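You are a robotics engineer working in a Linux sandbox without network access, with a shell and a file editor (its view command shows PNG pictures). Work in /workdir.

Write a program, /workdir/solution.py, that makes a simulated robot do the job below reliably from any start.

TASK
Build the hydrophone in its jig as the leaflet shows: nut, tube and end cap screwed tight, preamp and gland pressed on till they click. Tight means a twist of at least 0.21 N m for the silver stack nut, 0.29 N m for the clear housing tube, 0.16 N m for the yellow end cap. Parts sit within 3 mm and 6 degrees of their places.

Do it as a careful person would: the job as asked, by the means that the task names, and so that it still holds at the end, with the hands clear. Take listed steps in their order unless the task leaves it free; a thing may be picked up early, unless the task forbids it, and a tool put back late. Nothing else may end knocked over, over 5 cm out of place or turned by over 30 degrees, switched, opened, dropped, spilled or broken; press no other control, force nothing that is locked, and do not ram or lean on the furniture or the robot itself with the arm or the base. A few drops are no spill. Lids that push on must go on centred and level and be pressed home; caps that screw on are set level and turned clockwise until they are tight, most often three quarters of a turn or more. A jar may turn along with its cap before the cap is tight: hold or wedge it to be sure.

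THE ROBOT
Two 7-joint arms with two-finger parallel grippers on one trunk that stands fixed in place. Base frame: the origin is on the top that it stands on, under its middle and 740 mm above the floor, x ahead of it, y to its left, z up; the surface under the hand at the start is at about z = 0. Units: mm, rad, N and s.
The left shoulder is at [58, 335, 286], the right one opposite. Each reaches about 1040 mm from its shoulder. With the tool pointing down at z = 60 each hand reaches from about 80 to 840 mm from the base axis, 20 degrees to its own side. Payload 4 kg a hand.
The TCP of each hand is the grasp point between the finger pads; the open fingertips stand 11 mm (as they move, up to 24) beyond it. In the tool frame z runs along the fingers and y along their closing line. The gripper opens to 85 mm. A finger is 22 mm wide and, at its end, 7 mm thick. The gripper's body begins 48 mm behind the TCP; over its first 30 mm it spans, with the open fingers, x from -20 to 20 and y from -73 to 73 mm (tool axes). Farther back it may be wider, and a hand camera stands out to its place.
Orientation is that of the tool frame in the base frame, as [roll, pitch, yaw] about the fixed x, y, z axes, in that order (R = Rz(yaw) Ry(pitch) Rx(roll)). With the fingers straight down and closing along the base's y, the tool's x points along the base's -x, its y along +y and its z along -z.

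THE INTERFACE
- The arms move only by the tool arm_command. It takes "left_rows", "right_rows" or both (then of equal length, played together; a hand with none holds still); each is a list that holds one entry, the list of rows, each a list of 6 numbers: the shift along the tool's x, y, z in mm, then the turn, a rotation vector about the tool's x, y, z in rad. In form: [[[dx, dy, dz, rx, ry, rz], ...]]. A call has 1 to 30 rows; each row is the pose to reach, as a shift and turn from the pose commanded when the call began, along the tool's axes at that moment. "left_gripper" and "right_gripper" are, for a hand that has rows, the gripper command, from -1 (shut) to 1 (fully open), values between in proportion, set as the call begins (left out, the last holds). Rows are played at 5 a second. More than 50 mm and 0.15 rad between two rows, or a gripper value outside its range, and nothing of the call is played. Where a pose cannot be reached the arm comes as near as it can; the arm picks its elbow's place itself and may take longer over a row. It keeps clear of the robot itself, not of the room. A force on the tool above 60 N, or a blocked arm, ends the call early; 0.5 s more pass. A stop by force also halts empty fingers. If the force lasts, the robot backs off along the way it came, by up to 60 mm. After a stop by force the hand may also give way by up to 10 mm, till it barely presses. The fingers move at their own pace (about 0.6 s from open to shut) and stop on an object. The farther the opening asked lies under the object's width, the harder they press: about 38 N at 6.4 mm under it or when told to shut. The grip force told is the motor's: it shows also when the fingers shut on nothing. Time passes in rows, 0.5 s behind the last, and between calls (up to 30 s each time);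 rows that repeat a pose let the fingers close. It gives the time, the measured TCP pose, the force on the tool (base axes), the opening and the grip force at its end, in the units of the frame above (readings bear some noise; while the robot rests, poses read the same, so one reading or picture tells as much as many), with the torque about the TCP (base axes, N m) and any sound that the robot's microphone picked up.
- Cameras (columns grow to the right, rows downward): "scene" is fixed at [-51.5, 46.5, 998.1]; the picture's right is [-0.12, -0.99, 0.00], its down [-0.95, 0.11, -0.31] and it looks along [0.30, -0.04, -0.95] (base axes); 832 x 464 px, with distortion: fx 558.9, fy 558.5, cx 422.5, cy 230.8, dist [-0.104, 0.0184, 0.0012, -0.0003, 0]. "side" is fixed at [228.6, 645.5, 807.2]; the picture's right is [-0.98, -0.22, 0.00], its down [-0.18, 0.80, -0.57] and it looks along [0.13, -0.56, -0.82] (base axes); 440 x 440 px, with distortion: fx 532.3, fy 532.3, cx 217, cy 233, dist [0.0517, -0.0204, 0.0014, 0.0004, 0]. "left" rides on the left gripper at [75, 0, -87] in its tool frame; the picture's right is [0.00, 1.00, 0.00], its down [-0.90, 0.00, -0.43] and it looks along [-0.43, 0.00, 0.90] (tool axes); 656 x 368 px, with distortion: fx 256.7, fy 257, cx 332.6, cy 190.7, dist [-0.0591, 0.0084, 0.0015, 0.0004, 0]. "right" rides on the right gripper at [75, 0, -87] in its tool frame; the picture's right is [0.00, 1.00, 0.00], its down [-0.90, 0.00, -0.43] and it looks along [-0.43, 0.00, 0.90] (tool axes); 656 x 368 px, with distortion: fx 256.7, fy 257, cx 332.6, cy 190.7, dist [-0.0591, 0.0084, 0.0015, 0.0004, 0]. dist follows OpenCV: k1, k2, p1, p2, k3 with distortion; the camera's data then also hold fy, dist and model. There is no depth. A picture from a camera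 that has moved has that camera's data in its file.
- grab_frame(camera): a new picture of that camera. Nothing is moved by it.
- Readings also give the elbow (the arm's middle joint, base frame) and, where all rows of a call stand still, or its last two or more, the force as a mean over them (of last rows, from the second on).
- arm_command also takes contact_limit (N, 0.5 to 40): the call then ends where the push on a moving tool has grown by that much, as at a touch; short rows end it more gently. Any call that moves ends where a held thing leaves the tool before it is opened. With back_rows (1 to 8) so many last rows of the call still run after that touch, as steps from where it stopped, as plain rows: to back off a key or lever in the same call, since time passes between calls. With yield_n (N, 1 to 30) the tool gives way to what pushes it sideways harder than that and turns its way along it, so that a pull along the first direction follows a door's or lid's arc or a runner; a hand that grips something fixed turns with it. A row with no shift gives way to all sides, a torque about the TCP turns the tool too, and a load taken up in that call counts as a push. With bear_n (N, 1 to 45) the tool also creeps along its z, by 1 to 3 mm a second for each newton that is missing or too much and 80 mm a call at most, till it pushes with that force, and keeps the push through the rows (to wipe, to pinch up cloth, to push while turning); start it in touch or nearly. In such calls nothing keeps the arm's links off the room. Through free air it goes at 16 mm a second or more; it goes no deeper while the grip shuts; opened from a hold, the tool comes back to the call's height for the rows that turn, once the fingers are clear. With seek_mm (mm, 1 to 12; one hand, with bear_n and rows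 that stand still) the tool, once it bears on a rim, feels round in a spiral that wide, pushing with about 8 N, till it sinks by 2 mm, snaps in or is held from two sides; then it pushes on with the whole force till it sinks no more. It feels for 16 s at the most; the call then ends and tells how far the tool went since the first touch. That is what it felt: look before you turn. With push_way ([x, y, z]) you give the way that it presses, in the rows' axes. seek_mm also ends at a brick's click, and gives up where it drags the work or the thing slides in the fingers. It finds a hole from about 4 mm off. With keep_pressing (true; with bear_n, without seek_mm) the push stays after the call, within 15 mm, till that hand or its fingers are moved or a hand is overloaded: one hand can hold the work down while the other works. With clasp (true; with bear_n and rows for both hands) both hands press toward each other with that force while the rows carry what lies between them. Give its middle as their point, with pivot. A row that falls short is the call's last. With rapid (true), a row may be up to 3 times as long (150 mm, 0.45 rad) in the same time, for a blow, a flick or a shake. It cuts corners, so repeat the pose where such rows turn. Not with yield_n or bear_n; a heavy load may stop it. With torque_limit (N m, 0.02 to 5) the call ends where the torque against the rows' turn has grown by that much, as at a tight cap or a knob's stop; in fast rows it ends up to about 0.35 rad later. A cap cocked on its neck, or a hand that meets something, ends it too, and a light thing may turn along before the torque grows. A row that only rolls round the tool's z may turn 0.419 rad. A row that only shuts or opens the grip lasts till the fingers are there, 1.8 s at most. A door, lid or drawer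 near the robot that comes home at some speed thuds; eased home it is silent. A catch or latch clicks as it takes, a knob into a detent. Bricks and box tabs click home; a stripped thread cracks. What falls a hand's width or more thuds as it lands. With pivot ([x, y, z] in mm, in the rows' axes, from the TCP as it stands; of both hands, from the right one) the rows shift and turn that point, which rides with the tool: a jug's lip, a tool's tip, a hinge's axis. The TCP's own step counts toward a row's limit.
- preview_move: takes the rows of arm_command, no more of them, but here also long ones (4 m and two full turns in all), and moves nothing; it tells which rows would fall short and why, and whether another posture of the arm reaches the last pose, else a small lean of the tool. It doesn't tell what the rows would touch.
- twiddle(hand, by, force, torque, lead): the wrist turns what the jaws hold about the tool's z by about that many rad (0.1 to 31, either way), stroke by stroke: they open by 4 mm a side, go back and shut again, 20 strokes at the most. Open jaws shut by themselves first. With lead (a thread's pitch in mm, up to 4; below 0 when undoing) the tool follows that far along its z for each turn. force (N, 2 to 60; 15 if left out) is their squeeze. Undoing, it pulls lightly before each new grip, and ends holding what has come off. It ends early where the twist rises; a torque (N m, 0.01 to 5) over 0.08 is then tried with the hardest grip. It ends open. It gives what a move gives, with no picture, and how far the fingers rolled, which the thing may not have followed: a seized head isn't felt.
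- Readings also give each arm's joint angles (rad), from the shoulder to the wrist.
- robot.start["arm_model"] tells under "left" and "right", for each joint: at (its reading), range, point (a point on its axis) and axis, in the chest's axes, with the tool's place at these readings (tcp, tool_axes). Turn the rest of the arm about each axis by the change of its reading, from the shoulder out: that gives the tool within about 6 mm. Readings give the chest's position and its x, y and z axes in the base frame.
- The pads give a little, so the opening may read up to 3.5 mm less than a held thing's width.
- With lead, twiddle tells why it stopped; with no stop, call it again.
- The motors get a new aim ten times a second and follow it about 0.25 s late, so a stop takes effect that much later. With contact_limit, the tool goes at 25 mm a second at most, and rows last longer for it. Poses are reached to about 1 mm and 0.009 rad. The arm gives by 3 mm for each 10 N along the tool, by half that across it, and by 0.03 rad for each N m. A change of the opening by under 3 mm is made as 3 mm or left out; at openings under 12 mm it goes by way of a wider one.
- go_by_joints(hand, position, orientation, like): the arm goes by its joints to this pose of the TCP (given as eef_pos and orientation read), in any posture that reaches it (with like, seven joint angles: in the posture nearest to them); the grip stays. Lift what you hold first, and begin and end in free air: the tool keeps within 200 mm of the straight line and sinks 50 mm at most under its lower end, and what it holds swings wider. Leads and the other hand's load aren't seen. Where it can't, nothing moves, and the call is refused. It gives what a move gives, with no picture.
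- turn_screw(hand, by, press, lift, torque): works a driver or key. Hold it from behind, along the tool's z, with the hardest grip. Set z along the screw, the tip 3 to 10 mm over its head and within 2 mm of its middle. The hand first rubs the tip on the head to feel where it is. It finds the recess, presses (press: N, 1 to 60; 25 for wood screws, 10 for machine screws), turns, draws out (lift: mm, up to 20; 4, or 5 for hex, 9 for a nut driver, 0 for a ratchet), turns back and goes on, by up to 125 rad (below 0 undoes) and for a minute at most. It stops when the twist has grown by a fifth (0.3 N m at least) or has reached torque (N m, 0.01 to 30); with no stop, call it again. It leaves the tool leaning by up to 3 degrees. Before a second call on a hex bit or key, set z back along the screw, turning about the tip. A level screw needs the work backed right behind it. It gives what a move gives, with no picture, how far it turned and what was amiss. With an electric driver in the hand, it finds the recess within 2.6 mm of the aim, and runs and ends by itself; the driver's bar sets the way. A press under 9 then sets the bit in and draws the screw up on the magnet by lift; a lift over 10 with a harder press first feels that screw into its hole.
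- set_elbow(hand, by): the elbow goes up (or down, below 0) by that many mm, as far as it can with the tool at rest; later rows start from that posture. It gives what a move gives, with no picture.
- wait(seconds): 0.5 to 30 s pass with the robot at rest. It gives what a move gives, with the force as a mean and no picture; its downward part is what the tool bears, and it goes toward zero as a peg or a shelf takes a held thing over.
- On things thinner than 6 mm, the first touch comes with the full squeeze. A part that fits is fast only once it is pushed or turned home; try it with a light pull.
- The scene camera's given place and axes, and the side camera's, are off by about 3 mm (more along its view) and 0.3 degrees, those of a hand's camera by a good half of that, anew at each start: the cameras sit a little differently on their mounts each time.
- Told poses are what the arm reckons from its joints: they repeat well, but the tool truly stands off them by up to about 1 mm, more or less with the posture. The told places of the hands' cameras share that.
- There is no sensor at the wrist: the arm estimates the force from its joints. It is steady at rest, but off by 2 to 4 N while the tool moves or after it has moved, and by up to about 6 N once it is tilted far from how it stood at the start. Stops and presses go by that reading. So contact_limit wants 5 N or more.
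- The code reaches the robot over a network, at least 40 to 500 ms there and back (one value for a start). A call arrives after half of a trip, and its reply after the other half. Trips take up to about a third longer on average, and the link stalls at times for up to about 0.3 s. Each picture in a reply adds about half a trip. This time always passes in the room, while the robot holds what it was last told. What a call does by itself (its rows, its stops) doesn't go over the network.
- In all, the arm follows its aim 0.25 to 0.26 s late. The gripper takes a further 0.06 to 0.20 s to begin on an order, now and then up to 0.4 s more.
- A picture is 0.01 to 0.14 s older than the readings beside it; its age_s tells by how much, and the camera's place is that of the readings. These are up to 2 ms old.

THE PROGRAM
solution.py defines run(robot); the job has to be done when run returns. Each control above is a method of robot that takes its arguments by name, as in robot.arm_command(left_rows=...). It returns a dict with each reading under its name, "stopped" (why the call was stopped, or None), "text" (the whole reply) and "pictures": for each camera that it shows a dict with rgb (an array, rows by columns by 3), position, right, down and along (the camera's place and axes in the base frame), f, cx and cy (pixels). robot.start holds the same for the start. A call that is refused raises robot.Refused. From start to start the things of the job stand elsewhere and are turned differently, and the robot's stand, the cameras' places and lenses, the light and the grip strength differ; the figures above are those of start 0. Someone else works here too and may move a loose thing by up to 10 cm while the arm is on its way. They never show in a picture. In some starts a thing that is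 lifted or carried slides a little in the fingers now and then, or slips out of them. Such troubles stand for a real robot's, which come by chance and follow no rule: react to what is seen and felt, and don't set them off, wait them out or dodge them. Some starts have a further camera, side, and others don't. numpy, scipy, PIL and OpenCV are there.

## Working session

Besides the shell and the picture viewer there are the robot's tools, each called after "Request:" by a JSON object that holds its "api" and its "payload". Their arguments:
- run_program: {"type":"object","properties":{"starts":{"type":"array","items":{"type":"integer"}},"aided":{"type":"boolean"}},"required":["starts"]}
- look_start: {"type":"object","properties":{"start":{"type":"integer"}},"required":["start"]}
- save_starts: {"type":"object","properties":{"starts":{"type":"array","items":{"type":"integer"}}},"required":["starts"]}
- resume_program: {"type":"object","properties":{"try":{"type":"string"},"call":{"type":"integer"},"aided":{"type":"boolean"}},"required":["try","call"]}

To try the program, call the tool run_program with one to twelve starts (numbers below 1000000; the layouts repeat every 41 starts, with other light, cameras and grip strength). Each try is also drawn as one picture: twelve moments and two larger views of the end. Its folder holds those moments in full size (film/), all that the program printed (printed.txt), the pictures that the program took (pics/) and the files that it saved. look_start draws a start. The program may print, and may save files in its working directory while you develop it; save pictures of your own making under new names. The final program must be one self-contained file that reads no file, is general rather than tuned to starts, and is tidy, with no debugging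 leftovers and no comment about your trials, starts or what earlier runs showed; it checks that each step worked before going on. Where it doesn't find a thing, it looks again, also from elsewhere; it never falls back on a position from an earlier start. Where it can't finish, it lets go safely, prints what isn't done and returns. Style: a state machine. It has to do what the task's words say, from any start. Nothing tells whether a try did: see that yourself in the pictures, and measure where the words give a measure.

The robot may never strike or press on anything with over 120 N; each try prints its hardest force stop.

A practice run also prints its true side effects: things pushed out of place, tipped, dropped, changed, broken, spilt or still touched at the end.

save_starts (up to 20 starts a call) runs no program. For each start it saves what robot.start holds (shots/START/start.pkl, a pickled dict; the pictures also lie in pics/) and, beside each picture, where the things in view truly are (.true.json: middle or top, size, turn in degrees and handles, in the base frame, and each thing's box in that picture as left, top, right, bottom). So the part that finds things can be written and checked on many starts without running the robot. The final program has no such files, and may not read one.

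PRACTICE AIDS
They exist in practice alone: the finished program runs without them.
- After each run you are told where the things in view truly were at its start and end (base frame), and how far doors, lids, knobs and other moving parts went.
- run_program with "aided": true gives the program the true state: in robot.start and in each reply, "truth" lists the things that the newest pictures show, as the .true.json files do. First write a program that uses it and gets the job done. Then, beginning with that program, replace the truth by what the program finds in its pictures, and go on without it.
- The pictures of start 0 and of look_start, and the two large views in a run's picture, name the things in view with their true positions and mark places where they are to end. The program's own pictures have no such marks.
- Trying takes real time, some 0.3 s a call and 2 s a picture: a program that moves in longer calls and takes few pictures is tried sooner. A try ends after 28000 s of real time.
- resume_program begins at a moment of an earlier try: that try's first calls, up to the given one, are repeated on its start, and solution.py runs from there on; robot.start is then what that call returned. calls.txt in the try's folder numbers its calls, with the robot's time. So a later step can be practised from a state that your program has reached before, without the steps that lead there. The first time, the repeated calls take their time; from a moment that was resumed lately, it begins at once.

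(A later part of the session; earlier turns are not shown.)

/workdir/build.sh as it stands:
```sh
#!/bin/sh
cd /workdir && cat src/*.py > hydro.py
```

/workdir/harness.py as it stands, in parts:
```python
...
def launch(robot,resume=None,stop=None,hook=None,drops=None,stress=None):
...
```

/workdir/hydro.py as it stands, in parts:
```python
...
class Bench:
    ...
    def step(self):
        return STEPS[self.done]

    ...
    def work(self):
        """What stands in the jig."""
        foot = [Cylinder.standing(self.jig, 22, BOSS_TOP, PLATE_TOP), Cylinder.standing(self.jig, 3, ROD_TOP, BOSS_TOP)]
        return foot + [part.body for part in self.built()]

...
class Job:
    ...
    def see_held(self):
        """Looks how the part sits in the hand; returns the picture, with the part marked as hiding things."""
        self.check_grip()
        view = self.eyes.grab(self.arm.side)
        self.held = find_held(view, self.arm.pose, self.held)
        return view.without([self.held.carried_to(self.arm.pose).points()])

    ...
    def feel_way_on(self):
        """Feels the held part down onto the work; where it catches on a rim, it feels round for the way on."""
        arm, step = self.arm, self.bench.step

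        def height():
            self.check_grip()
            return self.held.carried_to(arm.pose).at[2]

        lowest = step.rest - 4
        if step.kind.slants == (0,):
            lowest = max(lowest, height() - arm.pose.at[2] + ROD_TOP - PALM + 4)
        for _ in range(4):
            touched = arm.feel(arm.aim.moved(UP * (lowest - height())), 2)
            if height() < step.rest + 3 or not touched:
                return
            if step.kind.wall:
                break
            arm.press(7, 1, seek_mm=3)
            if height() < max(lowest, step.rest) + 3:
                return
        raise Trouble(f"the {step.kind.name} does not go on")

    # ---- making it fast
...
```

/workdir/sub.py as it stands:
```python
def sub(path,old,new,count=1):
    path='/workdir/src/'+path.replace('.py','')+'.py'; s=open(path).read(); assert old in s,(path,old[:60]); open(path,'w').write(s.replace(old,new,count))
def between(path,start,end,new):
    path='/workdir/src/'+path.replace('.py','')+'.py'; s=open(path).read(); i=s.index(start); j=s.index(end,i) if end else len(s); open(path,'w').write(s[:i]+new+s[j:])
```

```bash
cd /workdir && cat src/c_arm.py src/i_hands.py
```

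```text
# ---------------------------------------------------------------- moving the arms

ASTRAY = 2.5                    # a tool that ends farther than this from its aim is sent there again
LOST = 20.0                     # farther than this, the move has failed
GIVE = vec(0.15, 0.15, 0.3)     # how far the arm gives along the tool's axes (mm/N)


class Trouble(Exception):
    """A step did not work; the job looks again and tries anew."""


def is_gripped(width, expected):
    """Whether fingers that have shut to this width hold a thing of the expected one."""
    return max(expected - 5, 2.5) < width < expected + 4


def clicks(text):
    return "snap" in text or "click" in text


def spaced(corners, step, swing=0.125):
    """Poses along a chain of corners, at most step mm apart, easing in and out."""
    costs = [max(np.linalg.norm(b.at - a.at) / step, np.linalg.norm(rotvec_of(a.axes.T @ b.axes)) / swing, 1e-6)
             for a, b in zip(corners, corners[1:])]
    marks = np.r_[0, np.cumsum(costs)]
    count = math.ceil(marks[-1] + 1) if marks[-1] > 2 else math.ceil(marks[-1])
    paces = np.ones(count)
    if marks[-1] > 2:
        paces[[0, -1]] = 0.5
    poses = []
    for mark in np.cumsum(paces) / paces.sum() * marks[-1]:
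        i = min(np.searchsorted(marks, mark) - 1, len(costs) - 1)
        poses.append(corners[i].towards(corners[i + 1], (mark - marks[i]) / costs[i]))
    return poses


def straight(side, start, goal):
    """Poses on the shortest way from start to goal."""
    return spaced([start, goal], 30)


def swept(side, start, goal):
    """Poses from start to goal with the joints turning evenly, which keeps them off their stops.
    The tool is kept from dipping on the way."""
    first, last = postures(side, [start, goal]).joints
    count = math.ceil(np.abs((last - first) / vec(30, 0.06, 30, 0.12, 0.1, 0.15)).max() + 1e-3)
    poses = [(share, tool_pose(side, first + share * (last - first))) for share in np.linspace(0, 1, count + 1)[1:]]
    return [pose.moved(UP * max(start.towards(goal, share).at[2] - pose.at[2], 0)) for share, pose in poses]


def within_reach(side, poses):
    """Whether the arm can run through the poses with its elbow up; the first may be strained."""
    shapes = postures(side, poses)
    return (shapes.slack.min() >= min(shapes.slack[0], 0) - 0.03
            and np.abs(np.diff(shapes.joints[:, 3:], axis=0)).max() < 0.7)


def find_routes(side, start, goal, points, obstacles, margin=20.0):
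    """Chains of poses to the goal that are in reach and keep the points off the obstacles."""
    ends = np.array([clearance(p.to_world(points), obstacles) for p in (start, goal)])
    if ends[1] < 0:
        return
    level = max(start.at[2], goal.at[2])
    for height in [None] + [level + rise for rise in (0, 50, 100, 160, 230) if level + rise < 420]:
        first, last = ((p if height is None else Pose(at_height(p.at, height), p.axes)) for p in (start, goal))
        for way in (straight, swept):
            poses = [start] + spaced([start, first], 25) + way(side, first, last) + spaced([last, goal], 25)
            away = np.array([[np.linalg.norm((p.at - end.at)[:2]) for end in (start, goal)] for p in poses])
            needs = np.minimum((ends + 0.1 * away - 2).min(1), margin)
            if within_reach(side, poses) and all(clearance(p.to_world(points), obstacles, margin) >= need
                                                 for p, need in zip(poses, needs)):
                yield poses


class Arm:
    """One arm with its gripper. It keeps track of the pose that was last commanded."""

    def __init__(self, robot, side, readings):
        self.robot, self.side, self.readings = robot, side, readings
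        self.aim = self.pose
        self.opening = FULL_OPENING

    def read(self, name):
        return self.readings[f"{self.side}_{name}"]

    @property
    def pose(self):
        return Pose(vec(*self.read("eef_pos")), Rotation.from_euler("xyz", self.read("orientation")).as_matrix())

    @property
    def width(self):
        return self.read("width")

    @property
    def sag(self):
        """How far the elbow is below its highest place."""
        return float(posture(self.side, self.pose.at, self.pose.axes).elbow[2] - self.read("elbow")[2])

    @property
    def tangled(self):
        """Whether the arm has drifted far from the posture that its moves are planned for."""
        return self.sag > 120 or np.abs(self.read("joint angles")[:3]).max() > 2.2

    def links(self):
        return links(self.side, self.pose, vec(*self.read("elbow")))

    def call(self, name, **arguments):
        try:
            reply = getattr(self.robot, name)(**arguments)
        except self.robot.Refused as refusal:
            raise Trouble(f"{name} was refused: {refusal}") from refusal
        self.readings.update(reply)
        return reply

    def rows(self, poses):
        """The poses as shifts and turns from the present aim; the turns run on beyond half a turn."""
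        rows = [np.zeros(6)]
        for pose in poses:
            swing = rotvec_of(self.aim.axes.T @ pose.axes)
            swing = min(swing, swing - 2 * math.pi * unit(swing), key=lambda s: np.linalg.norm(s - rows[-1][3:]))
            rows.append(np.r_[self.aim.to_local(pose.at), swing])
        return np.array(rows[1:])

    def can_follow(self, poses):
        """Asks the robot whether it reaches all of these poses."""
        rows = self.rows(poses)[::-max(2, math.ceil(len(poses) / 30))][::-1]
        try:
            reply = self.robot.preview_move(**{f"{self.side}_rows": [rows.tolist()]})
        except self.robot.Refused:
            return False
        return "fall short" not in reply["text"]

    def play(self, poses, opening=None, **options):
        """Plays the poses; returns the last reply, which may tell of a stop."""
        while True:
            rows = self.rows(poses[:30])
            leaps = np.linalg.norm(np.diff(rows[:, 3:], axis=0), axis=1) > 0.148
            rows = rows[:leaps.argmax() + 1] if leaps.any() else rows
            if opening is not None:
                self.opening = float(np.clip(opening, 0, FULL_OPENING))
                options[f"{self.side}_gripper"] = 2 * self.opening / FULL_OPENING - 1
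            reply = self.call("arm_command", **{f"{self.side}_rows": [rows.tolist()]}, **options)
            self.aim, poses = poses[len(rows) - 1], poses[len(rows):]
            miss = np.linalg.norm(self.pose.at - self.aim.at)
            if reply["stopped"] or miss > (LOST if poses else ASTRAY) or "bear_n" in options:
                self.aim = self.pose
                return reply
            if not poses:
                self.aim = self.aim.towards(self.pose, 0.2)
                return reply

    def run(self, corners, step=40.0, opening=None):
        """Goes through the corners in free air."""
        for _ in range(2):
            reply = self.play(spaced([self.aim] + corners, step), opening)
            miss = np.linalg.norm(self.pose.at - corners[-1].at)
            if reply["stopped"] or miss > LOST:
                raise Trouble(reply["stopped"] or f"the {self.side} hand fell short of its aim")
            if miss <= ASTRAY:
                return
            corners = corners[-1:]

    def feel(self, goal, step=4.0, limit=6.0):
        """Goes gently toward the goal; tells whether it touched something on the way."""
        reply = self.play(spaced([self.aim, goal], step), contact_limit=limit)
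        if "left the tool" in (reply["stopped"] or ""):
            raise Trouble(reply["stopped"])
        return bool(reply["stopped"])

    def raise_elbow(self):
        if self.sag > 45:
            self.call("set_elbow", hand=self.side, by=min(self.sag, 400))

    def grip(self, opening):
        self.play([self.aim] * 2, opening)

    def press(self, force, seconds, **options):
        """Bears straight down with that force, then eases off; returns what the robot told of it."""
        way = self.aim.axes.T @ -UP
        reply = self.play([self.aim] * round(5 * seconds), bear_n=force, push_way=way.tolist(), **options)
        rest = self.pose
        self.aim = rest.moved(rest.axes @ (GIVE * way) * force * (not reply["stopped"]))
        self.play([rest] * 2)
        return reply["text"]


# ---------------------------------------------------------------- both hands on the bench

def loaded_hand(load):
    """Points round the hand and the part that it holds, if any, in the tool frame."""
    return hand_envelope() if load is None else np.vstack([hand_envelope(), load.points()])


class Hands:
    """Moves the two arms about the bench, one at a time, while the other waits at its side."""

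    def __init__(self, robot, bench):
        readings = dict(robot.start)
        self.arms = {side: Arm(robot, side, readings) for side in SIDES}
        self.bench = bench

    def other(self, arm):
        return next(other for other in self.arms.values() if other is not arm)

    def nearest(self, place):
        return self.arms["left" if place[1] > 0 else "right"]

    def tools(self):
        return {side: arm.aim for side, arm in self.arms.items()}

    def unwind(self, arm):
        """Takes the arm up, and then to its waiting place by its joints, whatever posture it is in."""
        pose = PARKED[arm.side]
        if arm.aim.at[2] < pose.at[2] - 50:
            arm.run([Pose(at_height(arm.aim.at, pose.at[2] - 30), arm.aim.axes)], 30)
        arm.call("go_by_joints", hand=arm.side, position=pose.at.tolist(), like=PARKED_JOINTS,
                 orientation=Rotation.from_matrix(pose.axes).as_euler("xyz").tolist())
        arm.aim = arm.pose

    def park(self, arm):
        if np.linalg.norm(arm.aim.at - PARKED[arm.side].at) > 10:
            if arm.tangled or not self.move(arm, PARKED[arm.side]):
                self.unwind(arm)

    def travel(self, arm, goal, load=None, opening=None):
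        """Takes the hand to the goal after the other has made room; tells whether there was a way."""
        self.park(self.other(arm))
        if arm.tangled:
            self.unwind(arm)
        if self.move(arm, goal, load, opening):
            return True
        for yaw in (90, 180, 270):
            halfway = Pose(vec(370, 200 * SIDES[arm.side], 280), tool_axes(rad(yaw)))
            if any(self.routes(arm, halfway, goal, load)) and self.move(arm, halfway, load):
                return self.move(arm, goal, load, opening)
        return False

    def routes(self, arm, start, goal, load):
        obstacles = self.bench.travel_obstacles() + self.other(arm).links()
        return find_routes(arm.side, start, goal, loaded_hand(load), obstacles)

    def rise(self, arm, load=None, step=25.0):
        """Goes straight up till the hand and its load are over all that stands near."""
        points, obstacles = arm.aim.to_world(loaded_hand(load)), self.bench.tall_things()
        lift = max(TRAVEL_HEIGHT - points[:, 2].min(), 0)
        while clearance(points + UP * lift, obstacles) < 12:
            lift += 4
        if lift > 3:
            arm.run([arm.aim.moved(UP * lift)], step)

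    def move(self, arm, goal, load=None, opening=None):
        for route in islice(self.routes(arm, arm.aim, goal, load), 3):
            if arm.can_follow(route):
                arm.run(route, 40 if load is None else 32, opening)
                arm.raise_elbow()
                return True
        return False
```

```bash
cd /workdir && grep -vE "ELBOW|take_stock" runs/037_start99/log.txt | grep -B22 -A3 "does not go on" | sed 's/left joints allow a turn about the tool.s z of: \[[^]]*\]//' | cut -c1-420; sed -n 395,426p runs/037_start99/calls.txt | cut -c1-200
```

```text
[380 737] LOWER 7 l cpu 105
[383 743] INJECT contact ring off [-1.5 -0.1  0. ] z 117 width 5.8
[383 743] TROUBLE the contact ring has slipped out of the fingers
[383 743] RECOVER 7 l cpu 105
[386 747] CHECK 7 l cpu 105
[389 748]     find_on_work contact ring [306.1 -39.8  70.1] ax [-0.  0.  1.] true [306.0, -41.0, 70.0] tilt 0 err [0.1 1.2 0.1] sc 0.36
[389 748] CHOOSE 8 l cpu 105
[389 748] LOOK 8 l cpu 105
[395 754] PICK 8 l cpu 106
[399 758]     find_again shift [-0.1  0.   0. ] true [310.0, 200.0, 21.0] tilt 0 err [ 0.3  0.7 -0. ] sc 0.60
[403 768] FIT 8 l cpu 107
[406 772]     find_held change [0.  0.1 0.4] 0.5deg true [306.0, -40.0, 139.0] tilt 1 err [0.5 0.7 0.5] sc 0.39
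[406 772]     find_rod [305.7 -39.4  -0. ] change [-0.1 -0.  -0. ]
[407 774] LOWER 8 l cpu 108
[409 782]       arm_command {} p [305.3, -39.6, 100.6] F [0.6, 0.8, 1.3] Mz -0.13 w 32.6 q7 -2.206 |  stopped in row 3 (left hand): the force on the tool changed by as much as was asked; the commanded pose now lies on the row's line, as far along as the tool got
[410 791]       arm_command {'bear_n': 7, 'seek_mm': 3} p [304.6, -37.5, 100.8] F [0.5, -1.5, 0.2] Mz -0.43 w 32.6 q7 -2.187 |  the left tool went since the first touch: [-0.7, 2.3, 0.3] stopped in row 5 (left hand): it sank and bears again, or is held from two sides; the commanded pose is now the measured one
[412 794]       arm_command {} p [304.7, -37.4, 100.7] F [0.3, -0.6, 1.4] Mz -0.39 w 32.6 q7 -2.187 |  stopped in row 4 (left hand): the force on the tool changed by as much as was asked; the commanded pose now lies on the row's line, as far along as the tool got
[413 811]       arm_command {'bear_n': 7, 'seek_mm': 3} p [305.4, -39.6, 100.3] F [-1.5, 1.0, 7.2] Mz -0.15 w 32.6 q7 -2.157 |  the left tool went since the first touch: [1.0, -2.1, -0.3]
[415 814]       arm_command {} p [305.2, -39.6, 100.4] F [0.2, 0.1, 1.2] Mz -0.13 w 32.6 q7 -2.166 |  stopped in row 4 (left hand): the force on the tool changed by as much as was asked; the commanded pose now lies on the row's line, as far along as the tool got
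[416 822]       arm_command {'bear_n': 7, 'seek_mm': 3} p [303.6, -37.9, 100.7] F [1.8, 0.0, -0.9] Mz -0.16 w 32.6 q7 -2.175 |  the left tool went since the first touch: [-1.9, 1.7, 0.3] stopped in row 5 (left hand): it sank and bears again, or is held from two sides; the commanded pose is now the measured one
[418 824]       arm_command {} p [303.3, -38.2, 100.7] F [0.4, 0.4, 0.7] Mz -0.22 w 32.6 q7 -2.173 |  stopped in row 4 (left hand): the force on the tool changed by as much as was asked; the commanded pose now lies on the row's line, as far along as the tool got
[419 842]       arm_command {'bear_n': 7, 'seek_mm': 3} p [305.1, -40.0, 100.5] F [-1.8, 0.3, 6.8] Mz -0.27 w 32.6 q7 -2.152 |  the left tool went since the first touch: [1.7, -1.8, -0.1]
[420 843] TROUBLE the piezo ring does not go on
[420 843] RECOVER 8 l cpu 108
[422 846] STAGE 8 l cpu 108
[424 849]       arm_command {} p [416.7, -29.6, 112.7] F [-0.1, 0.0, 1.2] Mz -0.08 w 0.0 q7 -1.932 |  stopped in row 10 (left hand): the held thing left the tool; the commanded pose is now the measured one
395 754.7 s grab_frame
396 756.0 s preview_move
397 758.3 s arm_command
398 758.6 s preview_move
399 758.9 s grab_frame
400 760.6 s arm_command
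401 764.2 s arm_command
402 766.3 s arm_command
403 768.3 s arm_command
404 768.7 s preview_move
405 771.8 s arm_command
406 772.1 s grab_frame
407 774.2 s arm_command
408 781.0 s arm_command
409 782.4 s arm_command
410 790.7 s arm_command
411 791.9 s arm_command
412 793.5 s arm_command
413 810.8 s arm_command
414 812.0 s arm_command
415 813.6 s arm_command
416 821.5 s arm_command
417 822.7 s arm_command
418 824.3 s arm_command
419 841.7 s arm_command
420 842.8 s arm_command
421 844.0 s arm_command
422 845.6 s arm_command
423 846.1 s preview_move
424 848.7 s arm_command
425 849.9 s arm_command
426 851.5 s arm_command
```

```bash
cd /workdir && cat src/h_stock.py
```

```text
# ---------------------------------------------------------------- keeping track of the parts

SURE, FAINT = 0.45, 0.22      # scores of a match that leaves no doubt, and of one that is hardly a match


def showing(views, part):
    """The pictures that show the part's place, the nearest last."""
    shown = [view for view in views if view.shows(part.points()).mean() > 0.7]
    return sorted(shown, key=lambda view: view.scale(part.at) * -unit(part.at - view.camera.at)[2])


def follow(bench, views, part):
    """Fits a part anew in the two nearest pictures that show its place, whichever way up explains more of its edges.
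    Returns its score and the part."""
    def explained(sighting):
        return sighting[0] * math.sqrt(sum(len(view.outline(shape, sighting[1].pose)[0]) for view in views))

    views, kind, shape = showing(views, part)[-2:], part.kind, shape_of(part.kind)
    if not views:
        return 0.0, part
    _, pixel = match(views[-1], shape, part.pose, 7 * views[-1].scale(part.at), coarseness(views[-1], part))
    part = seen_at(views[-1], part, pixel)
    axes = (part.axis, -part.axis) if kind.flat and not kind.either_way else (part.axis,)
    return max((refine(bench, views, replace(part, axis=axis)) for axis in axes), key=explained)


def overlap(one, other):
    return min(one.body.distance(other.at), other.body.distance(one.at)) < 3


def is_credible(bench, part):
    """Whether a new sighting is to be believed; the board's holders look much like rings."""
    on_bush = np.linalg.norm((part.at - bench.jig - BUSH)[:2]) < 8 and part.kind.flat and part.kind.radius < 25
    return part.belief > (SURE if bench.is_on_holder(part) and part.kind is not SEAL else FAINT) and not on_bush


def take_stock(bench, views, around, radius, wanted=None):
    """Brings the loose parts within the radius round a place up to date; returns those that are seen."""
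    needed = Counter(step.kind for step in STEPS[bench.done:])
    kept, sightings = [], []
    for part in bench.loose:
        if np.linalg.norm((part.at - around)[:2]) > radius or not showing(views, part):
            kept.append(part)
            continue
        score, fitted = follow(bench, views, part)
        if part.kind is not wanted:
            sightings.append(replace(fitted if score > FAINT else part, belief=(score + part.belief) / 2))
        elif score > FAINT:
            sightings.append(replace(fitted, belief=score))

    def likeliest():
        chosen = []
        for part in sorted(kept + sightings, key=lambda part: -part.belief):
            if (sum(other.kind is part.kind for other in chosen) < needed[part.kind]
                    and not any(overlap(part, other) for other in chosen)):
                chosen.append(part)
        return chosen

    for kind, view in product(needed, views):
        anew = kind is wanted and view is views[0]
        sure = [part for part in likeliest() if part.belief > SURE and not (anew and part.kind is kind)]
        if sum(part.kind is kind for part in sure) < needed[kind]:
            for score, part in spot(bench, view.without(part.points() for part in sure), kind, around, radius):
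                score, part = follow(bench, views, part) if score > FAINT / 2 and len(views) > 1 else (score, part)
                sighting = replace(part, belief=score - 0.08 * (kind is not wanted))
                if is_credible(bench, sighting):
                    sightings.append(sighting)
    bench.loose = likeliest()
    return [part for part in bench.loose if part in sightings]


def find_again(view, part):
    """Where a part that was fitted before lies in a new picture; None if it is not there any more."""
    shape = shape_of(part.kind)
    _, pixel = match(view, shape, part.pose, 4 * view.scale(part.at), coarseness(view, part))
    spread = vec(3, 3, 0.1, 1e-3, 1e-3, 0.03)
    pose = fit([view], shape, seen_at(view, part, pixel).pose, spread, part.pose)
    found = Part(part.kind, pose.at, pose.axes[:, 2])
    same = np.linalg.norm(found.at - part.at) < 4 and angle_between(found.axis, part.axis) < rad(5)
    return found if same and merit(view, found) > FAINT else None


def find_held(view, tool, held):
    """How the part really sits between the pads, where it may have slid or swung, or sag if it is soft."""
    shape, soft = shape_of(held.kind), bool(held.kind.wall)
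    pads = held.at * vec(1, 0, 1) if soft else UP * (tip_reach(held.kind.width) - 6)
    rough, give = coarseness(view, held.carried_to(tool)), 0.1 if soft else 0.01

    def sighting(swing, slide, sag):
        swung = turn(vec(0, rad(swing), 0)) @ turn(np.cross(held.axis, vec(0, rad(sag), 0)))
        guess = Part(held.kind, pads + swung @ (held.at - pads), swung @ held.axis).carried_to(tool)
        pose = fit([view], shape, guess.pose.moved(-UP * slide), vec(0.7, 0.3, 1.2, give, 0.04, give), frame=tool.axes,
                   reaches=(rough + 2, rough + 2, 3, 2, 2, 1.5))
        scores = vec(*(match(view, shape, pose, painted=painted)[0] for painted in (True, False)))
        return scores, Part(held.kind, pose.at, pose.axes[:, 2]).seen_from(tool)

    scores, part = sighting(0, 0, 0)
    if scores.min() < SURE:
        ways = (product(range(-24, 25, 6), (-2, 1, 4), (-10, 0, 10)) if soft
                else product(range(-40, 41, 8), (-3, 0, 4, 8), (0,)))
        rival_scores, rival = max((sighting(*way) for way in ways), key=lambda option: option[0].sum())
        if (rival_scores > np.maximum(scores + 0.12, 0.3)).all():
            return rival
    return part if scores[1] > FAINT / 2 else held


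def find_rod(view, done, rod):
    """The axis of the work as this picture shows it, from where it was seen before."""
    return fit([view], work_shape(done), Pose(rod, np.eye(3)), np.r_[0.7, 0.7, 0.2, LEVEL]).at * vec(1, 1, 0)


def askew_poses(kind, rod):
    """How a ring that has fallen over the rod may hang: the seal on the boss, the others on the sleeve's top."""
    if kind is SEAL:
        ways = [(aside, 31, 21) for aside in (2, 6, 10, 14, 18)]
    else:
        ways = [(1, 81, 14), (1, 79, 28), (0.5, 77, 40)] if kind in (PIEZO, COPPER) else []
    return [Part(kind, rod + UP * z + aside * way, unit(UP + math.tan(rad(tilt)) * way)).pose
            for way in map(heading, np.radians(range(0, 360, 20))) for aside, z, tilt in ways]


def find_on_work(view, done, rod):
    """The part of the present step as it sits on the work; None if it is not there."""
    step, kind = STEPS[done], STEPS[done].kind
    shape = Shape(kind.bands, screens=tuple(band.lifted(-step.home) for band in work_bands(done)))

    def best_fit(model, guesses, count, loose):
        spread = vec(1.5, 1.5, 3, 0.08, 0.08, 1e-4) if loose else vec(0.4, 0.4, 3, 0.03, 0.03, 1e-4)
        likeliest = sorted(guesses, key=lambda guess: -match(view, model, guess, 2, 2)[0])[:count]
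        fits = [fit([view], model, guess, spread, reaches=(4, 3, 2, 1.5)) for guess in likeliest]
        return max(((match(view, model, pose)[0], pose) for pose in fits), key=lambda sighting: sighting[0])

    heights = np.arange(step.home - 2, max(step.rest + 8, ROD_TOP + kind.half + 2), 1.5)
    score, pose = best_fit(shape, [Pose(rod + UP * z, np.eye(3)) for z in heights], 1, kind is SEAL)
    if score < SURE and askew_poses(kind, rod):
        rival_score, rival = best_fit(shape if kind is SEAL else shape_of(kind), askew_poses(kind, rod), 10, True)
        if rival_score > max(score + 0.1, 0.3):
            score, pose = rival_score, rival
    return Part(kind, pose.at, pose.axes[:, 2]) if score > FAINT else None


class Eyes:
    """The cameras, with what has been learnt of their mounts and colours."""

    def __init__(self, robot, arms, bench):
        self.robot, self.arms, self.bench = robot, arms, bench
        self.fixed = sorted(set(robot.start["pictures"]) - set(SIDES))
        self.mounts, self.whites = {}, {}

    def grab(self, camera):
        """A new picture, with the robot's own body marked as hiding things."""
        picture = self.robot.grab_frame(camera=camera)["pictures"][camera]
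        told = Pose(vec(*picture["position"]), np.column_stack([picture[way] for way in ("right", "down", "along")]))
        pose = corrected(told, self.mounts.get(camera, np.zeros(6)))
        if camera not in self.whites and self.bench.jig is not None:
            board = self.bench.jig + flat_grid(BOARD_FROM, BOARD_TO, 10, BOARD_TOP).reshape(-1, 3)
            self.whites[camera] = View(picture, pose, 1).balance(board)
        view = View(picture, pose, self.whites.get(camera, 1))
        for arm in self.arms.values():
            if arm.side == camera:
                view = view.without(arm.pose.to_world(points) for points in jaw_points(arm.width))
            else:
                view = view.without_limbs(arm.links())
        return view

    def of_bench(self, view):
        """The picture with the leaflet, the work and the robot's stands marked as hiding things."""
        sheet = block_points((0, -LEAFLET_WIDTH / 2 - 3, 0), (1, LEAFLET_WIDTH / 2 + 3, LEAFLET_HEIGHT + 10), 40)
        bodies = [body.points() for body in self.bench.work()]
        return view.without([self.bench.leaflet.to_world(sheet)] + bodies).without_limbs(self.bench.trunk())

    def find_bench(self):
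        """Finds the board and the leaflet with the first camera that shows both; returns that camera."""
        for camera in self.fixed + list(SIDES):
            self.bench.jig = find_board(self.grab(camera))
            if self.bench.jig is not None:
                self.bench.leaflet = find_leaflet(self.grab(camera), self.bench.jig)
                if self.bench.leaflet is not None:
                    return camera
        raise Trouble("the board with its leaflet is not to be seen")
```

```bash
cd /workdir && cat src/g_eyes.py
```

```text
# ---------------------------------------------------------------- finding things

FOOT = (Band("silver", PLATE_TOP, BOSS_TOP, 0, 22), Band("silver", BOSS_TOP, ROD_TOP, 0, 3))
PLATE = tuple(vec(36 * x, 36 * y, PLATE_TOP) for x, y in ((1, 1), (-1, 1), (-1, -1), (1, -1)))
LEVEL = vec(1e-4, 1e-4, 1e-4)


def work_bands(done):
    """The foot with the parts that are on it after so many steps."""
    return FOOT + tuple(band.lifted(step.home) for step in STEPS[:done] for band in step.kind.bands)


@cache
def work_shape(done):
    return Shape(work_bands(done), PLATE)


def corrected(camera, mount):
    """The camera's true pose, from the told one and the error of its mount (a shift and a turn)."""
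    return Pose(camera.to_world(mount[:3]), camera.axes @ turn(mount[3:]))


def landmarks():
    """The foot and the rings on their holders: each one's shape, place beside the rod, and the height of its top."""
    marks = [(work_shape(0), 0 * UP, PLATE_TOP)]
    for x, y in PEDESTALS:
        kind = PIEZO if y > 0 else COPPER
        marks.append((shape_of(kind), vec(x, y, HOLDER_TOP + kind.half), kind.half))
    return marks


def find_board(view):
    """The place of the rod, from the green board round it; None if the picture does not show the board."""
    cell = 4
    grid = flat_grid((0, -700), (760, 700), cell, BOARD_TOP)
    pixels = view.project(grid)
    green = (2 * is_green(view.sample(view.picture.rgb, pixels)) - 1) * view.sample(view.clear, pixels)
    size = tuple(int(length / cell) | 1 for length in (BOARD_TO - BOARD_FROM)[:2])
    _, share, _, (column, row) = cv2.minMaxLoc(cv2.blur(green.astype(np.float32), size, borderType=cv2.BORDER_CONSTANT))
    return at_height(grid[row, column] - (BOARD_FROM + BOARD_TO) / 2, 0) if share > 0.4 else None


def find_leaflet(view, jig):
    """The pose of the leaflet that leans behind the board; None if the picture does not show it."""
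    def rim(inset):
        corners = [vec(0, y * (LEAFLET_WIDTH / 2 - inset), z) for y, z in ((1, 150), (1, inset), (-1, inset), (-1, 150))]
        return np.vstack([stroke(a, b, 15)[0] for a, b in zip(corners, corners[1:])])

    def paper(points):
        pixels = view.project(places[:, None] + points)
        return ((view.sample(view.picture.paint("paper"), pixels) - 0.5) * view.sample(view.clear, pixels)).mean(1)

    places = jig + flat_grid((BOARD_TO[0], -60), (BOARD_TO[0] + 50, 60), 2.5, 0).reshape(-1, 3)
    turns = [turn(UP * rad(yaw)) @ turn(vec(0, LEAFLET_SLOPE, 0)) for yaw in range(-4, 5)]
    scores = np.array([sum(paper(rim(inset) @ axes.T) - paper(rim(-inset) @ axes.T) for inset in (3, 7)) / 2
                       for axes in turns])
    way, place = np.unravel_index(scores.argmax(), scores.shape)
    return Pose(places[place], turns[way]) if scores.max() > 0.25 else None


def calibrate(views, jig, leeway):
    """Finds the error of a camera's mount, and the place of the rod within the leeway, from views of the board."""
    marks, told = landmarks(), [view.camera for view in views]
    unknowns = np.r_[np.zeros(6), jig[:2], np.zeros(2 * len(marks) - 2)]
    spread = np.r_[3, 3, 4, [0.008] * 3, leeway, leeway, [0.3] * (2 * len(marks) - 2)]
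    start = unknowns.copy()

    def settle(values):
        for view, camera in zip(views, told):
            view.camera = corrected(camera, values[:6])
        shifts = values[6:8] + np.r_[0, 0, values[8:]].reshape(-1, 2)
        return [place + np.r_[shift, 0] for (_, place, _), shift in zip(marks, shifts)]

    def misses(values):
        places = settle(values)
        errors = [view.project(places[i] + UP * marks[i][2]) - pixel for view, i, pixel in sightings]
        return np.r_[np.ravel(errors) / 0.25, (values - start) / spread]

    for first in (True, False):
        sightings = []
        for (i, place), view in product(enumerate(settle(unknowns)), views):
            shape, _, top = marks[i]
            pose = Pose(place, np.eye(3))
            if view.shows(view.outline(shape, pose)[0]).mean() > 0.9:
                reach = min(24, 22 * view.scale(place)) if first else 2
                score, pixel = match(view, shape, pose, reach, 1 + (reach > 15))
                pose = Pose(view.point_at(pixel, place[2]), pose.axes)
                pose = fit([view], shape, pose, np.r_[3, 3, 1e-3, LEVEL])
                if score > 0.25:
                    sightings.append((view, i, view.project(pose.at + UP * top)))
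        if len(sightings) < 2 * len(views):
            settle(start)
            raise Trouble("too little of the board is seen to check the camera")
        unknowns = least_squares(misses, unknowns, loss="soft_l1", x_scale=spread).x
    settle(unknowns)
    return unknowns[:6], at_height(unknowns[6:8], 0)


def attitudes(kind):
    """The directions that a loose part's axis may have, the likeliest first."""
    lying = [heading(rad(azimuth)) for azimuth in range(0, 180 if kind.either_way else 360, 12)]
    if not kind.flat:
        return [UP] + lying + ([] if kind.either_way else [-UP])
    standing = [UP] + [unit(UP + 0.4 * heading(rad(azimuth))) for azimuth in range(0, 360, 45)]
    return standing + lying[::2] + ([] if kind.either_way else [-UP])


def seen_at(view, part, pixel):
    """The part at its own height, shifted till its middle is seen at that pixel."""
    return replace(part, at=view.point_at(pixel, part.at[2]))


def coarseness(view, part):
    return int(np.clip(round(shape_of(part.kind).size * view.scale(part.at) / 32), 1, 6))


def likelihood(bench, part):
    """How likely a loose part is to lie like this."""
    tilt = min(part.tilt, math.pi - part.tilt)
    if not part.kind.flat:
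        return 1.0
    if clearance(part.at[None], bench.holders()) < -2:
        return 0.7
    return 1.0 if tilt < rad(1) else 0.95 if tilt > rad(70) or bench.props_up(part) else 0.8


def merit(view, part):
    """How well a loose part matches the picture. A straight edge looks like a ring on its rim, but goes on past it."""
    shape = shape_of(part.kind)
    score = match(view, shape, part.pose)[0]
    if part.kind.flat and abs(part.axis[2]) < 0.45:
        aside = 2 * part.kind.radius * across(part.axis)
        score -= 0.7 * max(match(view, shape, part.pose.moved(way * aside), 1)[0] for way in (1, -1))
        score *= 1.25 if part.kind is NUT else 1      # on its rim it mirrors the bench, and its edges are faint
    return score


def ways_to_rest(bench, view, part):
    """The part as it may rest where the view shows it; near the board's edge there are several ways."""
    pixel, ways = view.project(part.at), {}
    for height, shift in product((0, BOARD_TOP), (0 * UP, vec(4, 4, 0), vec(-4, -4, 0), vec(4, -4, 0), vec(-4, 4, 0))):
        depth = part.kind.half if abs(part.axis[2]) > 0.45 else part.kind.radius
        laid = bench.laid(replace(part, at=view.point_at(pixel, height + depth) + shift))
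        ways[round(laid.at[2]), round(laid.axis[2], 1)] = laid
    return [seen_at(view, way, pixel) for way in ways.values()]


def refine(bench, views, part):
    """Fits a loose part to the pictures, of which the last shows it where it is given.
    Returns how well it matches them, and the part."""
    shape, rough = shape_of(part.kind), coarseness(views[-1], part)

    def fitted(guess, leeway, tilt):
        pose = fit(views, shape, guess.pose, vec(6, 6, leeway, tilt, tilt, tilt),
                   reaches=(2 * rough + 1, rough + 2, 3, 2, 2, 1.5))
        return Part(part.kind, pose.at, pose.axes[:, 2])

    options = [fitted(way, 1.5, 0.1) for way in ways_to_rest(bench, views[-1], part)]
    if abs(options[0].axis[2]) > math.cos(rad(25)):
        flat = replace(options[0], axis=UP * np.sign(part.axis[2]))
        options = [option for option in options if angle_between(option.axis, flat.axis) > rad(7)]
        options += [replace(fitted(way, 0.5, 1e-4), axis=flat.axis) for way in ways_to_rest(bench, views[-1], flat)]
    scores = [np.mean([merit(view, option) for view in views]) * likelihood(bench, option) for option in options]
    return max(scores), options[np.argmax(scores)]


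def seeds(bench, view, kind, around, radius):
    """Pixels worth a closer look: patches of the part's paint or, for a grey part, the dark spot of its hole."""
    cell, paint = 2.0, kind.bands[0].paint
    low = np.maximum(around[:2] - radius, bench.jig[:2] + TABLE_FROM)
    high = np.minimum(around[:2] + radius, bench.jig[:2] + TABLE_TO)
    if (high - low).min() < 2 * cell:
        return
    grid = flat_grid(low, high, cell, PLATE_TOP)
    pixels = view.project(grid)
    free = view.sample(view.clear, pixels) * ((bench.floor(grid, 1) < PLATE_TOP) | (PAINTS[paint].depth[0] > 0))
    likeness = view.sample(view.picture.paint(paint), pixels)

    def mean_within(reach, layer):
        disc = cv2.getStructuringElement(cv2.MORPH_ELLIPSE, (2 * round(reach / cell) + 1,) * 2)
        return cv2.filter2D(layer, -1, disc / disc.sum())

    heat = mean_within(kind.radius + 2, likeness * free)
    if paint == "silver":
        light = np.log(view.sample(view.picture.colours()[2], pixels) + 10)
        dips = [cv2.morphologyEx(light, cv2.MORPH_BLACKHAT, np.ones(size, np.uint8)) for size in ((1, 11), (11, 1))]
        heat *= cv2.GaussianBlur(np.minimum(*dips), (0, 0), 1) * 2.2
    else:
        heat = cv2.GaussianBlur(heat - mean_within(2 * kind.radius + 14, likeness), (0, 0), 1.5)
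    for _ in range(6):
        _, peak, _, (column, row) = cv2.minMaxLoc(heat)
        if peak < 0.11:
            return
        yield grid[row, column]
        cv2.circle(heat, (column, row), int(max(1.6 * kind.radius, 20) / cell), 0, -1)


def spot(bench, view, kind, around, radius):
    """What looks like that kind of part within the radius round a place, each with its score."""
    shape, anchor = shape_of(kind), (kind.bands[0].low + kind.bands[0].high) / 2
    found = []
    for seed in seeds(bench, view, kind, around, radius):
        guesses = []
        for axis in attitudes(kind):
            guess = bench.laid(Part(kind, seed - anchor * axis, axis))
            guess = seen_at(view, guess, view.project(seed - anchor * axis))
            reach = (0.5 * kind.radius + 4) * view.scale(seed)
            score, pixel = match(view, shape, guess.pose, reach, coarseness(view, guess))
            guesses.append((score * likelihood(bench, guess), len(guesses), seen_at(view, guess, pixel)))
            if score > 0.6:
                break
        best = [refine(bench, [view], guess) for score, _, guess in sorted(guesses)[-3:] if score > 0.12]
        found += sorted(best, key=lambda sighting: sighting[0])[-1:]
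    return found
```

```bash
cd /workdir && python - <<'E'
from sub import *
sub('j_job','''            if height() < max(lowest, step.rest) + 3:
                return
''','''            if height() < max(lowest, step.rest) + 3:
                return
            self.see_held()
''')
sub('j_job','''        """Feels the held part down onto the work; where it catches on a rim, it feels round for the way on."""''','''        """Feels the held part down onto the work. Where it stops early, the hand feels round for the way on,
        and looks whether the part has only slid in the fingers."""''')
E
./build.sh; cat > solution.py <<'E'
import sys,time
sys.path.insert(0,'/workdir')
from harness import launch,slot,work_drops
T0=time.time()
def run(robot):
    launch(robot,resume=('037_start99',407),stop=lambda job,name: job.troubles>=9 or job.bench.done>=9 or time.time()-T0>3000)
E
```

```text
(no output)
```

Request:
{"api": "resume_program", "payload": {"try": "037_start99", "call": 407, "aided": true}}

```text
start 99: the program ran to its end; ended at 803 s after 12 calls; force stops 0; side effects: none; picture: runs/039_start99/film.png
truly, at the start (base frame, mm): red seal ring middle [395.0, 80.0, 20.0], turned -88.0 degrees; blue insulating sleeve middle [181.0, 283.0, 6.0], turned 4.0 degrees; cream piezo ring middle [310.0, 130.0, 21.0], turned -94.0 degrees; copper contact ring middle [235.0, -145.0, 20.0], turned -85.0 degrees; cream piezo ring middle [310.0, 200.0, 21.0], turned -89.0 degrees; copper contact ring middle [235.0, -215.0, 20.0], turned -89.0 degrees; cream piezo ring middle [235.0, 130.0, 21.0], turned -89.0 degrees; copper contact ring middle [310.0, -145.0, 20.0], turned -90.0 degrees; cream piezo ring middle [235.0, 200.0, 21.0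], turned -94.0 degrees; brass tail weight middle [316.0, -432.0, 7.0], turned 162.0 degrees; silver stack nut middle [168.0, -318.0, 16.0], turned 138.0 degrees; green preamp can middle [184.0, -385.0, 9.0], turned 7.0 degrees; clear housing tube middle [400.0, 234.0, 35.0], turned -21.0 degrees; yellow end cap middle [404.0, -189.0, 19.0], turned -136.0 degrees; black cable gland middle [409.0, -291.0, 18.0], turned 166.0 degrees; hydrophone leaflet middle [586.0, -27.0, 133.0], turned -92.0 degrees
truly, at the end (base frame, mm): red seal ring middle [304.0, -40.0, 22.0], turned -83.0 degrees; blue insulating sleeve middle [304.0, -40.0, 57.0], turned 99.0 degrees; cream piezo ring middle [305.0, -40.0, 38.0], turned -103.0 degrees; copper contact ring middle [305.0, -40.0, 57.0], turned -60.0 degrees; cream piezo ring middle [303.0, -40.0, 77.0], turned -105.0 degrees; copper contact ring middle [305.0, -40.0, 70.0], turned -88.0 degrees; cream piezo ring middle [304.0, -40.0, 51.0], turned -108.0 degrees; copper contact ring middle [305.0, -40.0, 44.0], turned -73.0 degrees; cream piezo ring middle [305.0, -40.0, 64.0], turned -97.0 degrees; brass tail weight middle [316.0, -432.0, 7.0], turned 162.0 degrees; silver stack nut middle [168.0, -318.0, 16.0], turned 138.0 degrees; green preamp can middle [184.0, -385.0, 9.0], turned 7.0 degrees; clear housing tube middle [119.0, -179.0, 56.0], turned 11.0 degrees; yellow end cap middle [404.0, -189.0, 19.0], turned -136.0 degrees; black cable gland middle [409.0, -291.0, 18.0], turned 166.0 degrees; hydrophone foot middle [305.0, -40.0, 66.0], turned -90.0 degrees
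Not done: tail weight, stack nut, preamp, housing tube, end cap, cable gland.
sim 802 real 48 cpu 3 MB 143
```

```bash
cd /workdir && sed 's/left joints allow a turn about the tool.s z of: \[[^]]*\]//' runs/039_start99/log.txt | cut -c1-260; ls runs/039_start99/pics
```

```text
[407 774] LOWER 8 l cpu 1
[409 784]       arm_command {} p [305.8, -39.5, 100.5] F [0.4, -0.7, -0.1] Mz 0.01 w 32.6 q7 -2.204 |  stopped in row 4 (left hand): the force on the tool changed by as much as was asked; the commanded pose now lies on the row's line, as far along as the tool 
[410 792]       arm_command {'bear_n': 7, 'seek_mm': 3} p [303.3, -38.8, 101.0] F [3.6, -0.3, 0.3] Mz -0.23 w 32.6 q7 -2.215 |  the left tool went since the first touch: [-2.5, 0.8, 0.6] stopped in row 5 (left hand): it sank and bears again, or is held from tw
[412 793]     find_held change [-0.3  0.   3.9] 0.2deg true [303.0, -40.0, 77.0] tilt 1 err [ 0.7  0.8 -0.1] sc 0.36
[413 796]       arm_command {} p [303.2, -39.0, 100.7] F [1.4, -0.2, 1.2] Mz -0.19 w 32.6 q7 -2.211 |  stopped in row 2 (left hand): the force on the tool changed by as much as was asked; the commanded pose now lies on the row's line, as far along as the tool 
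[415 799] CHECK 8 l cpu 2
[418 802]     find_on_work piezo ring [305.6 -38.9  78.2] ax [-0.01  0.    1.  ] true [303.0, -40.0, 77.0] tilt 0 err [2.6 1.1 1.2] sc 0.42
[418 802] CHOOSE 9 l cpu 3
457_left.json
457_left.png
463_left.json
463_left.png
```

```bash
cd /workdir && ls runs | tail -40 | tr '\n' ' '; for r in runs/03[0-7]_*; do [ -f $r/log.txt ] && awk -v r=$r '/\] LOWER|\] FIT/{s=$4} /seek_mm/{print r, "step", s, $0}' $r/log.txt | sed 's/[a-z]* joints allow a turn about the tool.s z of: \[[^]]*\]//' | cut -c1-250; done | head -40
```

```text
033_start83 033_start84 033_start85 033_start86 033_start87 033_start88 033_start89 033_start90 033_start91 033_start92 033_start95 034_start20 034_start21 034_start22 034_start23 034_start24 034_start25 034_start26 034_start27 034_start28 034_start29 035_start22 036_start100 036_start101 036_start102 036_start103 036_start104 036_start105 036_start96 036_start97 036_start98 036_start99 037_start100 037_start105 037_start106 037_start107 037_start96 037_start99 038_start105 039_start99 runs/032_start47 step 1 [160 338]       arm_command {'bear_n': 7, 'seek_mm': 3} p [355.3, 9.8, 94.3] F [0.6, -2.0, 1.9] Mz 0.04 w 11.5 q7 -1.241 | 
runs/032_start54 step 10 [492 870]       arm_command {'bear_n': 7, 'seek_mm': 3} p [358.1, -143.9, 119.9] F [-1.8, 2.0, -1.4] Mz -0.01 w 27.5 q7 -2.168 |  the right tool went since the first touch: [0.9, -0.3, -0.6] stopped in row 5 (right hand): it 
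runs/032_start56 step 1 [127 270]       arm_command {'bear_n': 7, 'seek_mm': 3} p [354.1, 9.6, 86.6] F [-0.4, 0.8, 1.0] Mz -0.13 w 12.0 q7 -1.025 |  the left tool went since the first touch: [-0.5, 0.1, -56.5] stopped in row 5 (left hand): it sank an
runs/032_start56 step 10 [452 802]       arm_command {'bear_n': 7, 'seek_mm': 3} p [355.4, 9.2, 125.4] F [0.4, -1.5, 7.0] Mz 0.16 w 26.9 q7 -1.686 |  the right tool went since the first touch: [-0.4, -0.4, -1.3]
runs/032_start58 step 2 [235 445]       arm_command {'bear_n': 7, 'seek_mm': 3} p [303.9, -42.0, 76.0] F [0.6, 0.8, 1.1] Mz -0.02 w 33.2 q7 -2.162 |  the left tool went since the first touch: [-1.9, -1.5, -27.0] stopped in row 5 (left hand): it sank 
runs/032_start59 step 9 [476 851]       arm_command {'bear_n': 7, 'seek_mm': 3} p [356.5, 9.4, 105.3] F [-0.9, 2.8, -0.8] Mz -0.2 w 36.9 q7 -0.555 |  the right tool went since the first touch: [0.4, -0.5, 0.2] stopped in row 5 (right hand): it sank a
runs/032_start60 step 14 [792 1717]       arm_command {'bear_n': 7, 'seek_mm': 3} p [364.2, 40.0, 157.5] F [0.3, 2.1, 9.3] Mz -0.04 w 18.9 q7 -0.014 |  the right tool went since the first touch: [3.9, 0.0, -0.1]
runs/032_start60 step 14 [795 1736]       arm_command {'bear_n': 7, 'seek_mm': 3} p [365.0, 34.4, 157.5] F [4.3, 1.1, 9.9] Mz 0.12 w 18.9 q7 -0.002 |  the right tool went since the first touch: [1.2, -3.7, -0.1]
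runs/032_start60 step 14 [798 1756]       arm_command {'bear_n': 7, 'seek_mm': 3} p [366.5, 34.7, 157.3] F [-2.6, 3.5, 9.6] Mz -0.28 w 18.9 q7 -0.017 |  the right tool went since the first touch: [2.9, 0.5, -0.1]
runs/032_start60 step 14 [801 1776]       arm_command {'bear_n': 7, 'seek_mm': 3} p [370.4, 32.9, 157.2] F [-2.8, 1.8, 8.0] Mz -0.23 w 18.9 q7 -0.038 |  the right tool went since the first touch: [3.1, 0.5, -0.1]
runs/036_start104 step 1 [149 348]       arm_command {'bear_n': 7, 'seek_mm': 3} p [354.9, -89.2, 93.9] F [0.6, 0.6, 0.3] Mz 0.27 w 11.9 q7 -1.449 | 
runs/036_start104 step 6 [302 603]       arm_command {'bear_n': 7, 'seek_mm': 3} p [353.9, -89.9, 95.9] F [-2.0, -1.7, -0.2] Mz 0.0 w 34.9 q7 -1.215 |  the left tool went since the first touch: [-2.2, 0.8, -1.2] stopped in row 5 (left hand): it sank 
runs/036_start104 step 6 [305 615]       arm_command {'bear_n': 7, 'seek_mm': 3} p [355.0, -89.3, 94.9] F [-2.2, 0.2, 0.3] Mz 0.0 w 34.9 q7 -1.197 |  the left tool went since the first touch: [0.9, 1.3, -0.5] stopped in row 5 (left hand): it sank and
runs/036_start104 step 6 [308 634]       arm_command {'bear_n': 7, 'seek_mm': 3} p [354.1, -87.9, 84.5] F [-2.9, -0.3, 1.1] Mz 0.1 w 34.9 q7 -1.189 |  the left tool went since the first touch: [-1.2, 1.5, -10.1] stopped in row 5 (left hand): it sank 
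runs/036_start96 step 3 [216 385]       arm_command {'bear_n': 7, 'seek_mm': 3} p [350.7, -0.8, 89.1] F [-0.1, -2.4, 8.7] Mz 0.05 w 23.9 q7 -1.115 |  the right tool went since the first touch: [-5.2, -10.9, -2.6]
runs/037_start99 step 8 [410 791]       arm_command {'bear_n': 7, 'seek_mm': 3} p [304.6, -37.5, 100.8] F [0.5, -1.5, 0.2] Mz -0.43 w 32.6 q7 -2.187 |  the left tool went since the first touch: [-0.7, 2.3, 0.3] stopped in row 5 (left hand): it sank a
runs/037_start99 step 8 [413 811]       arm_command {'bear_n': 7, 'seek_mm': 3} p [305.4, -39.6, 100.3] F [-1.5, 1.0, 7.2] Mz -0.15 w 32.6 q7 -2.157 |  the left tool went since the first touch: [1.0, -2.1, -0.3]
runs/037_start99 step 8 [416 822]       arm_command {'bear_n': 7, 'seek_mm': 3} p [303.6, -37.9, 100.7] F [1.8, 0.0, -0.9] Mz -0.16 w 32.6 q7 -2.175 |  the left tool went since the first touch: [-1.9, 1.7, 0.3] stopped in row 5 (left hand): it sank a
runs/037_start99 step 8 [419 842]       arm_command {'bear_n': 7, 'seek_mm': 3} p [305.1, -40.0, 100.5] F [-1.8, 0.3, 6.8] Mz -0.27 w 32.6 q7 -2.152 |  the left tool went since the first touch: [1.7, -1.8, -0.1]
```

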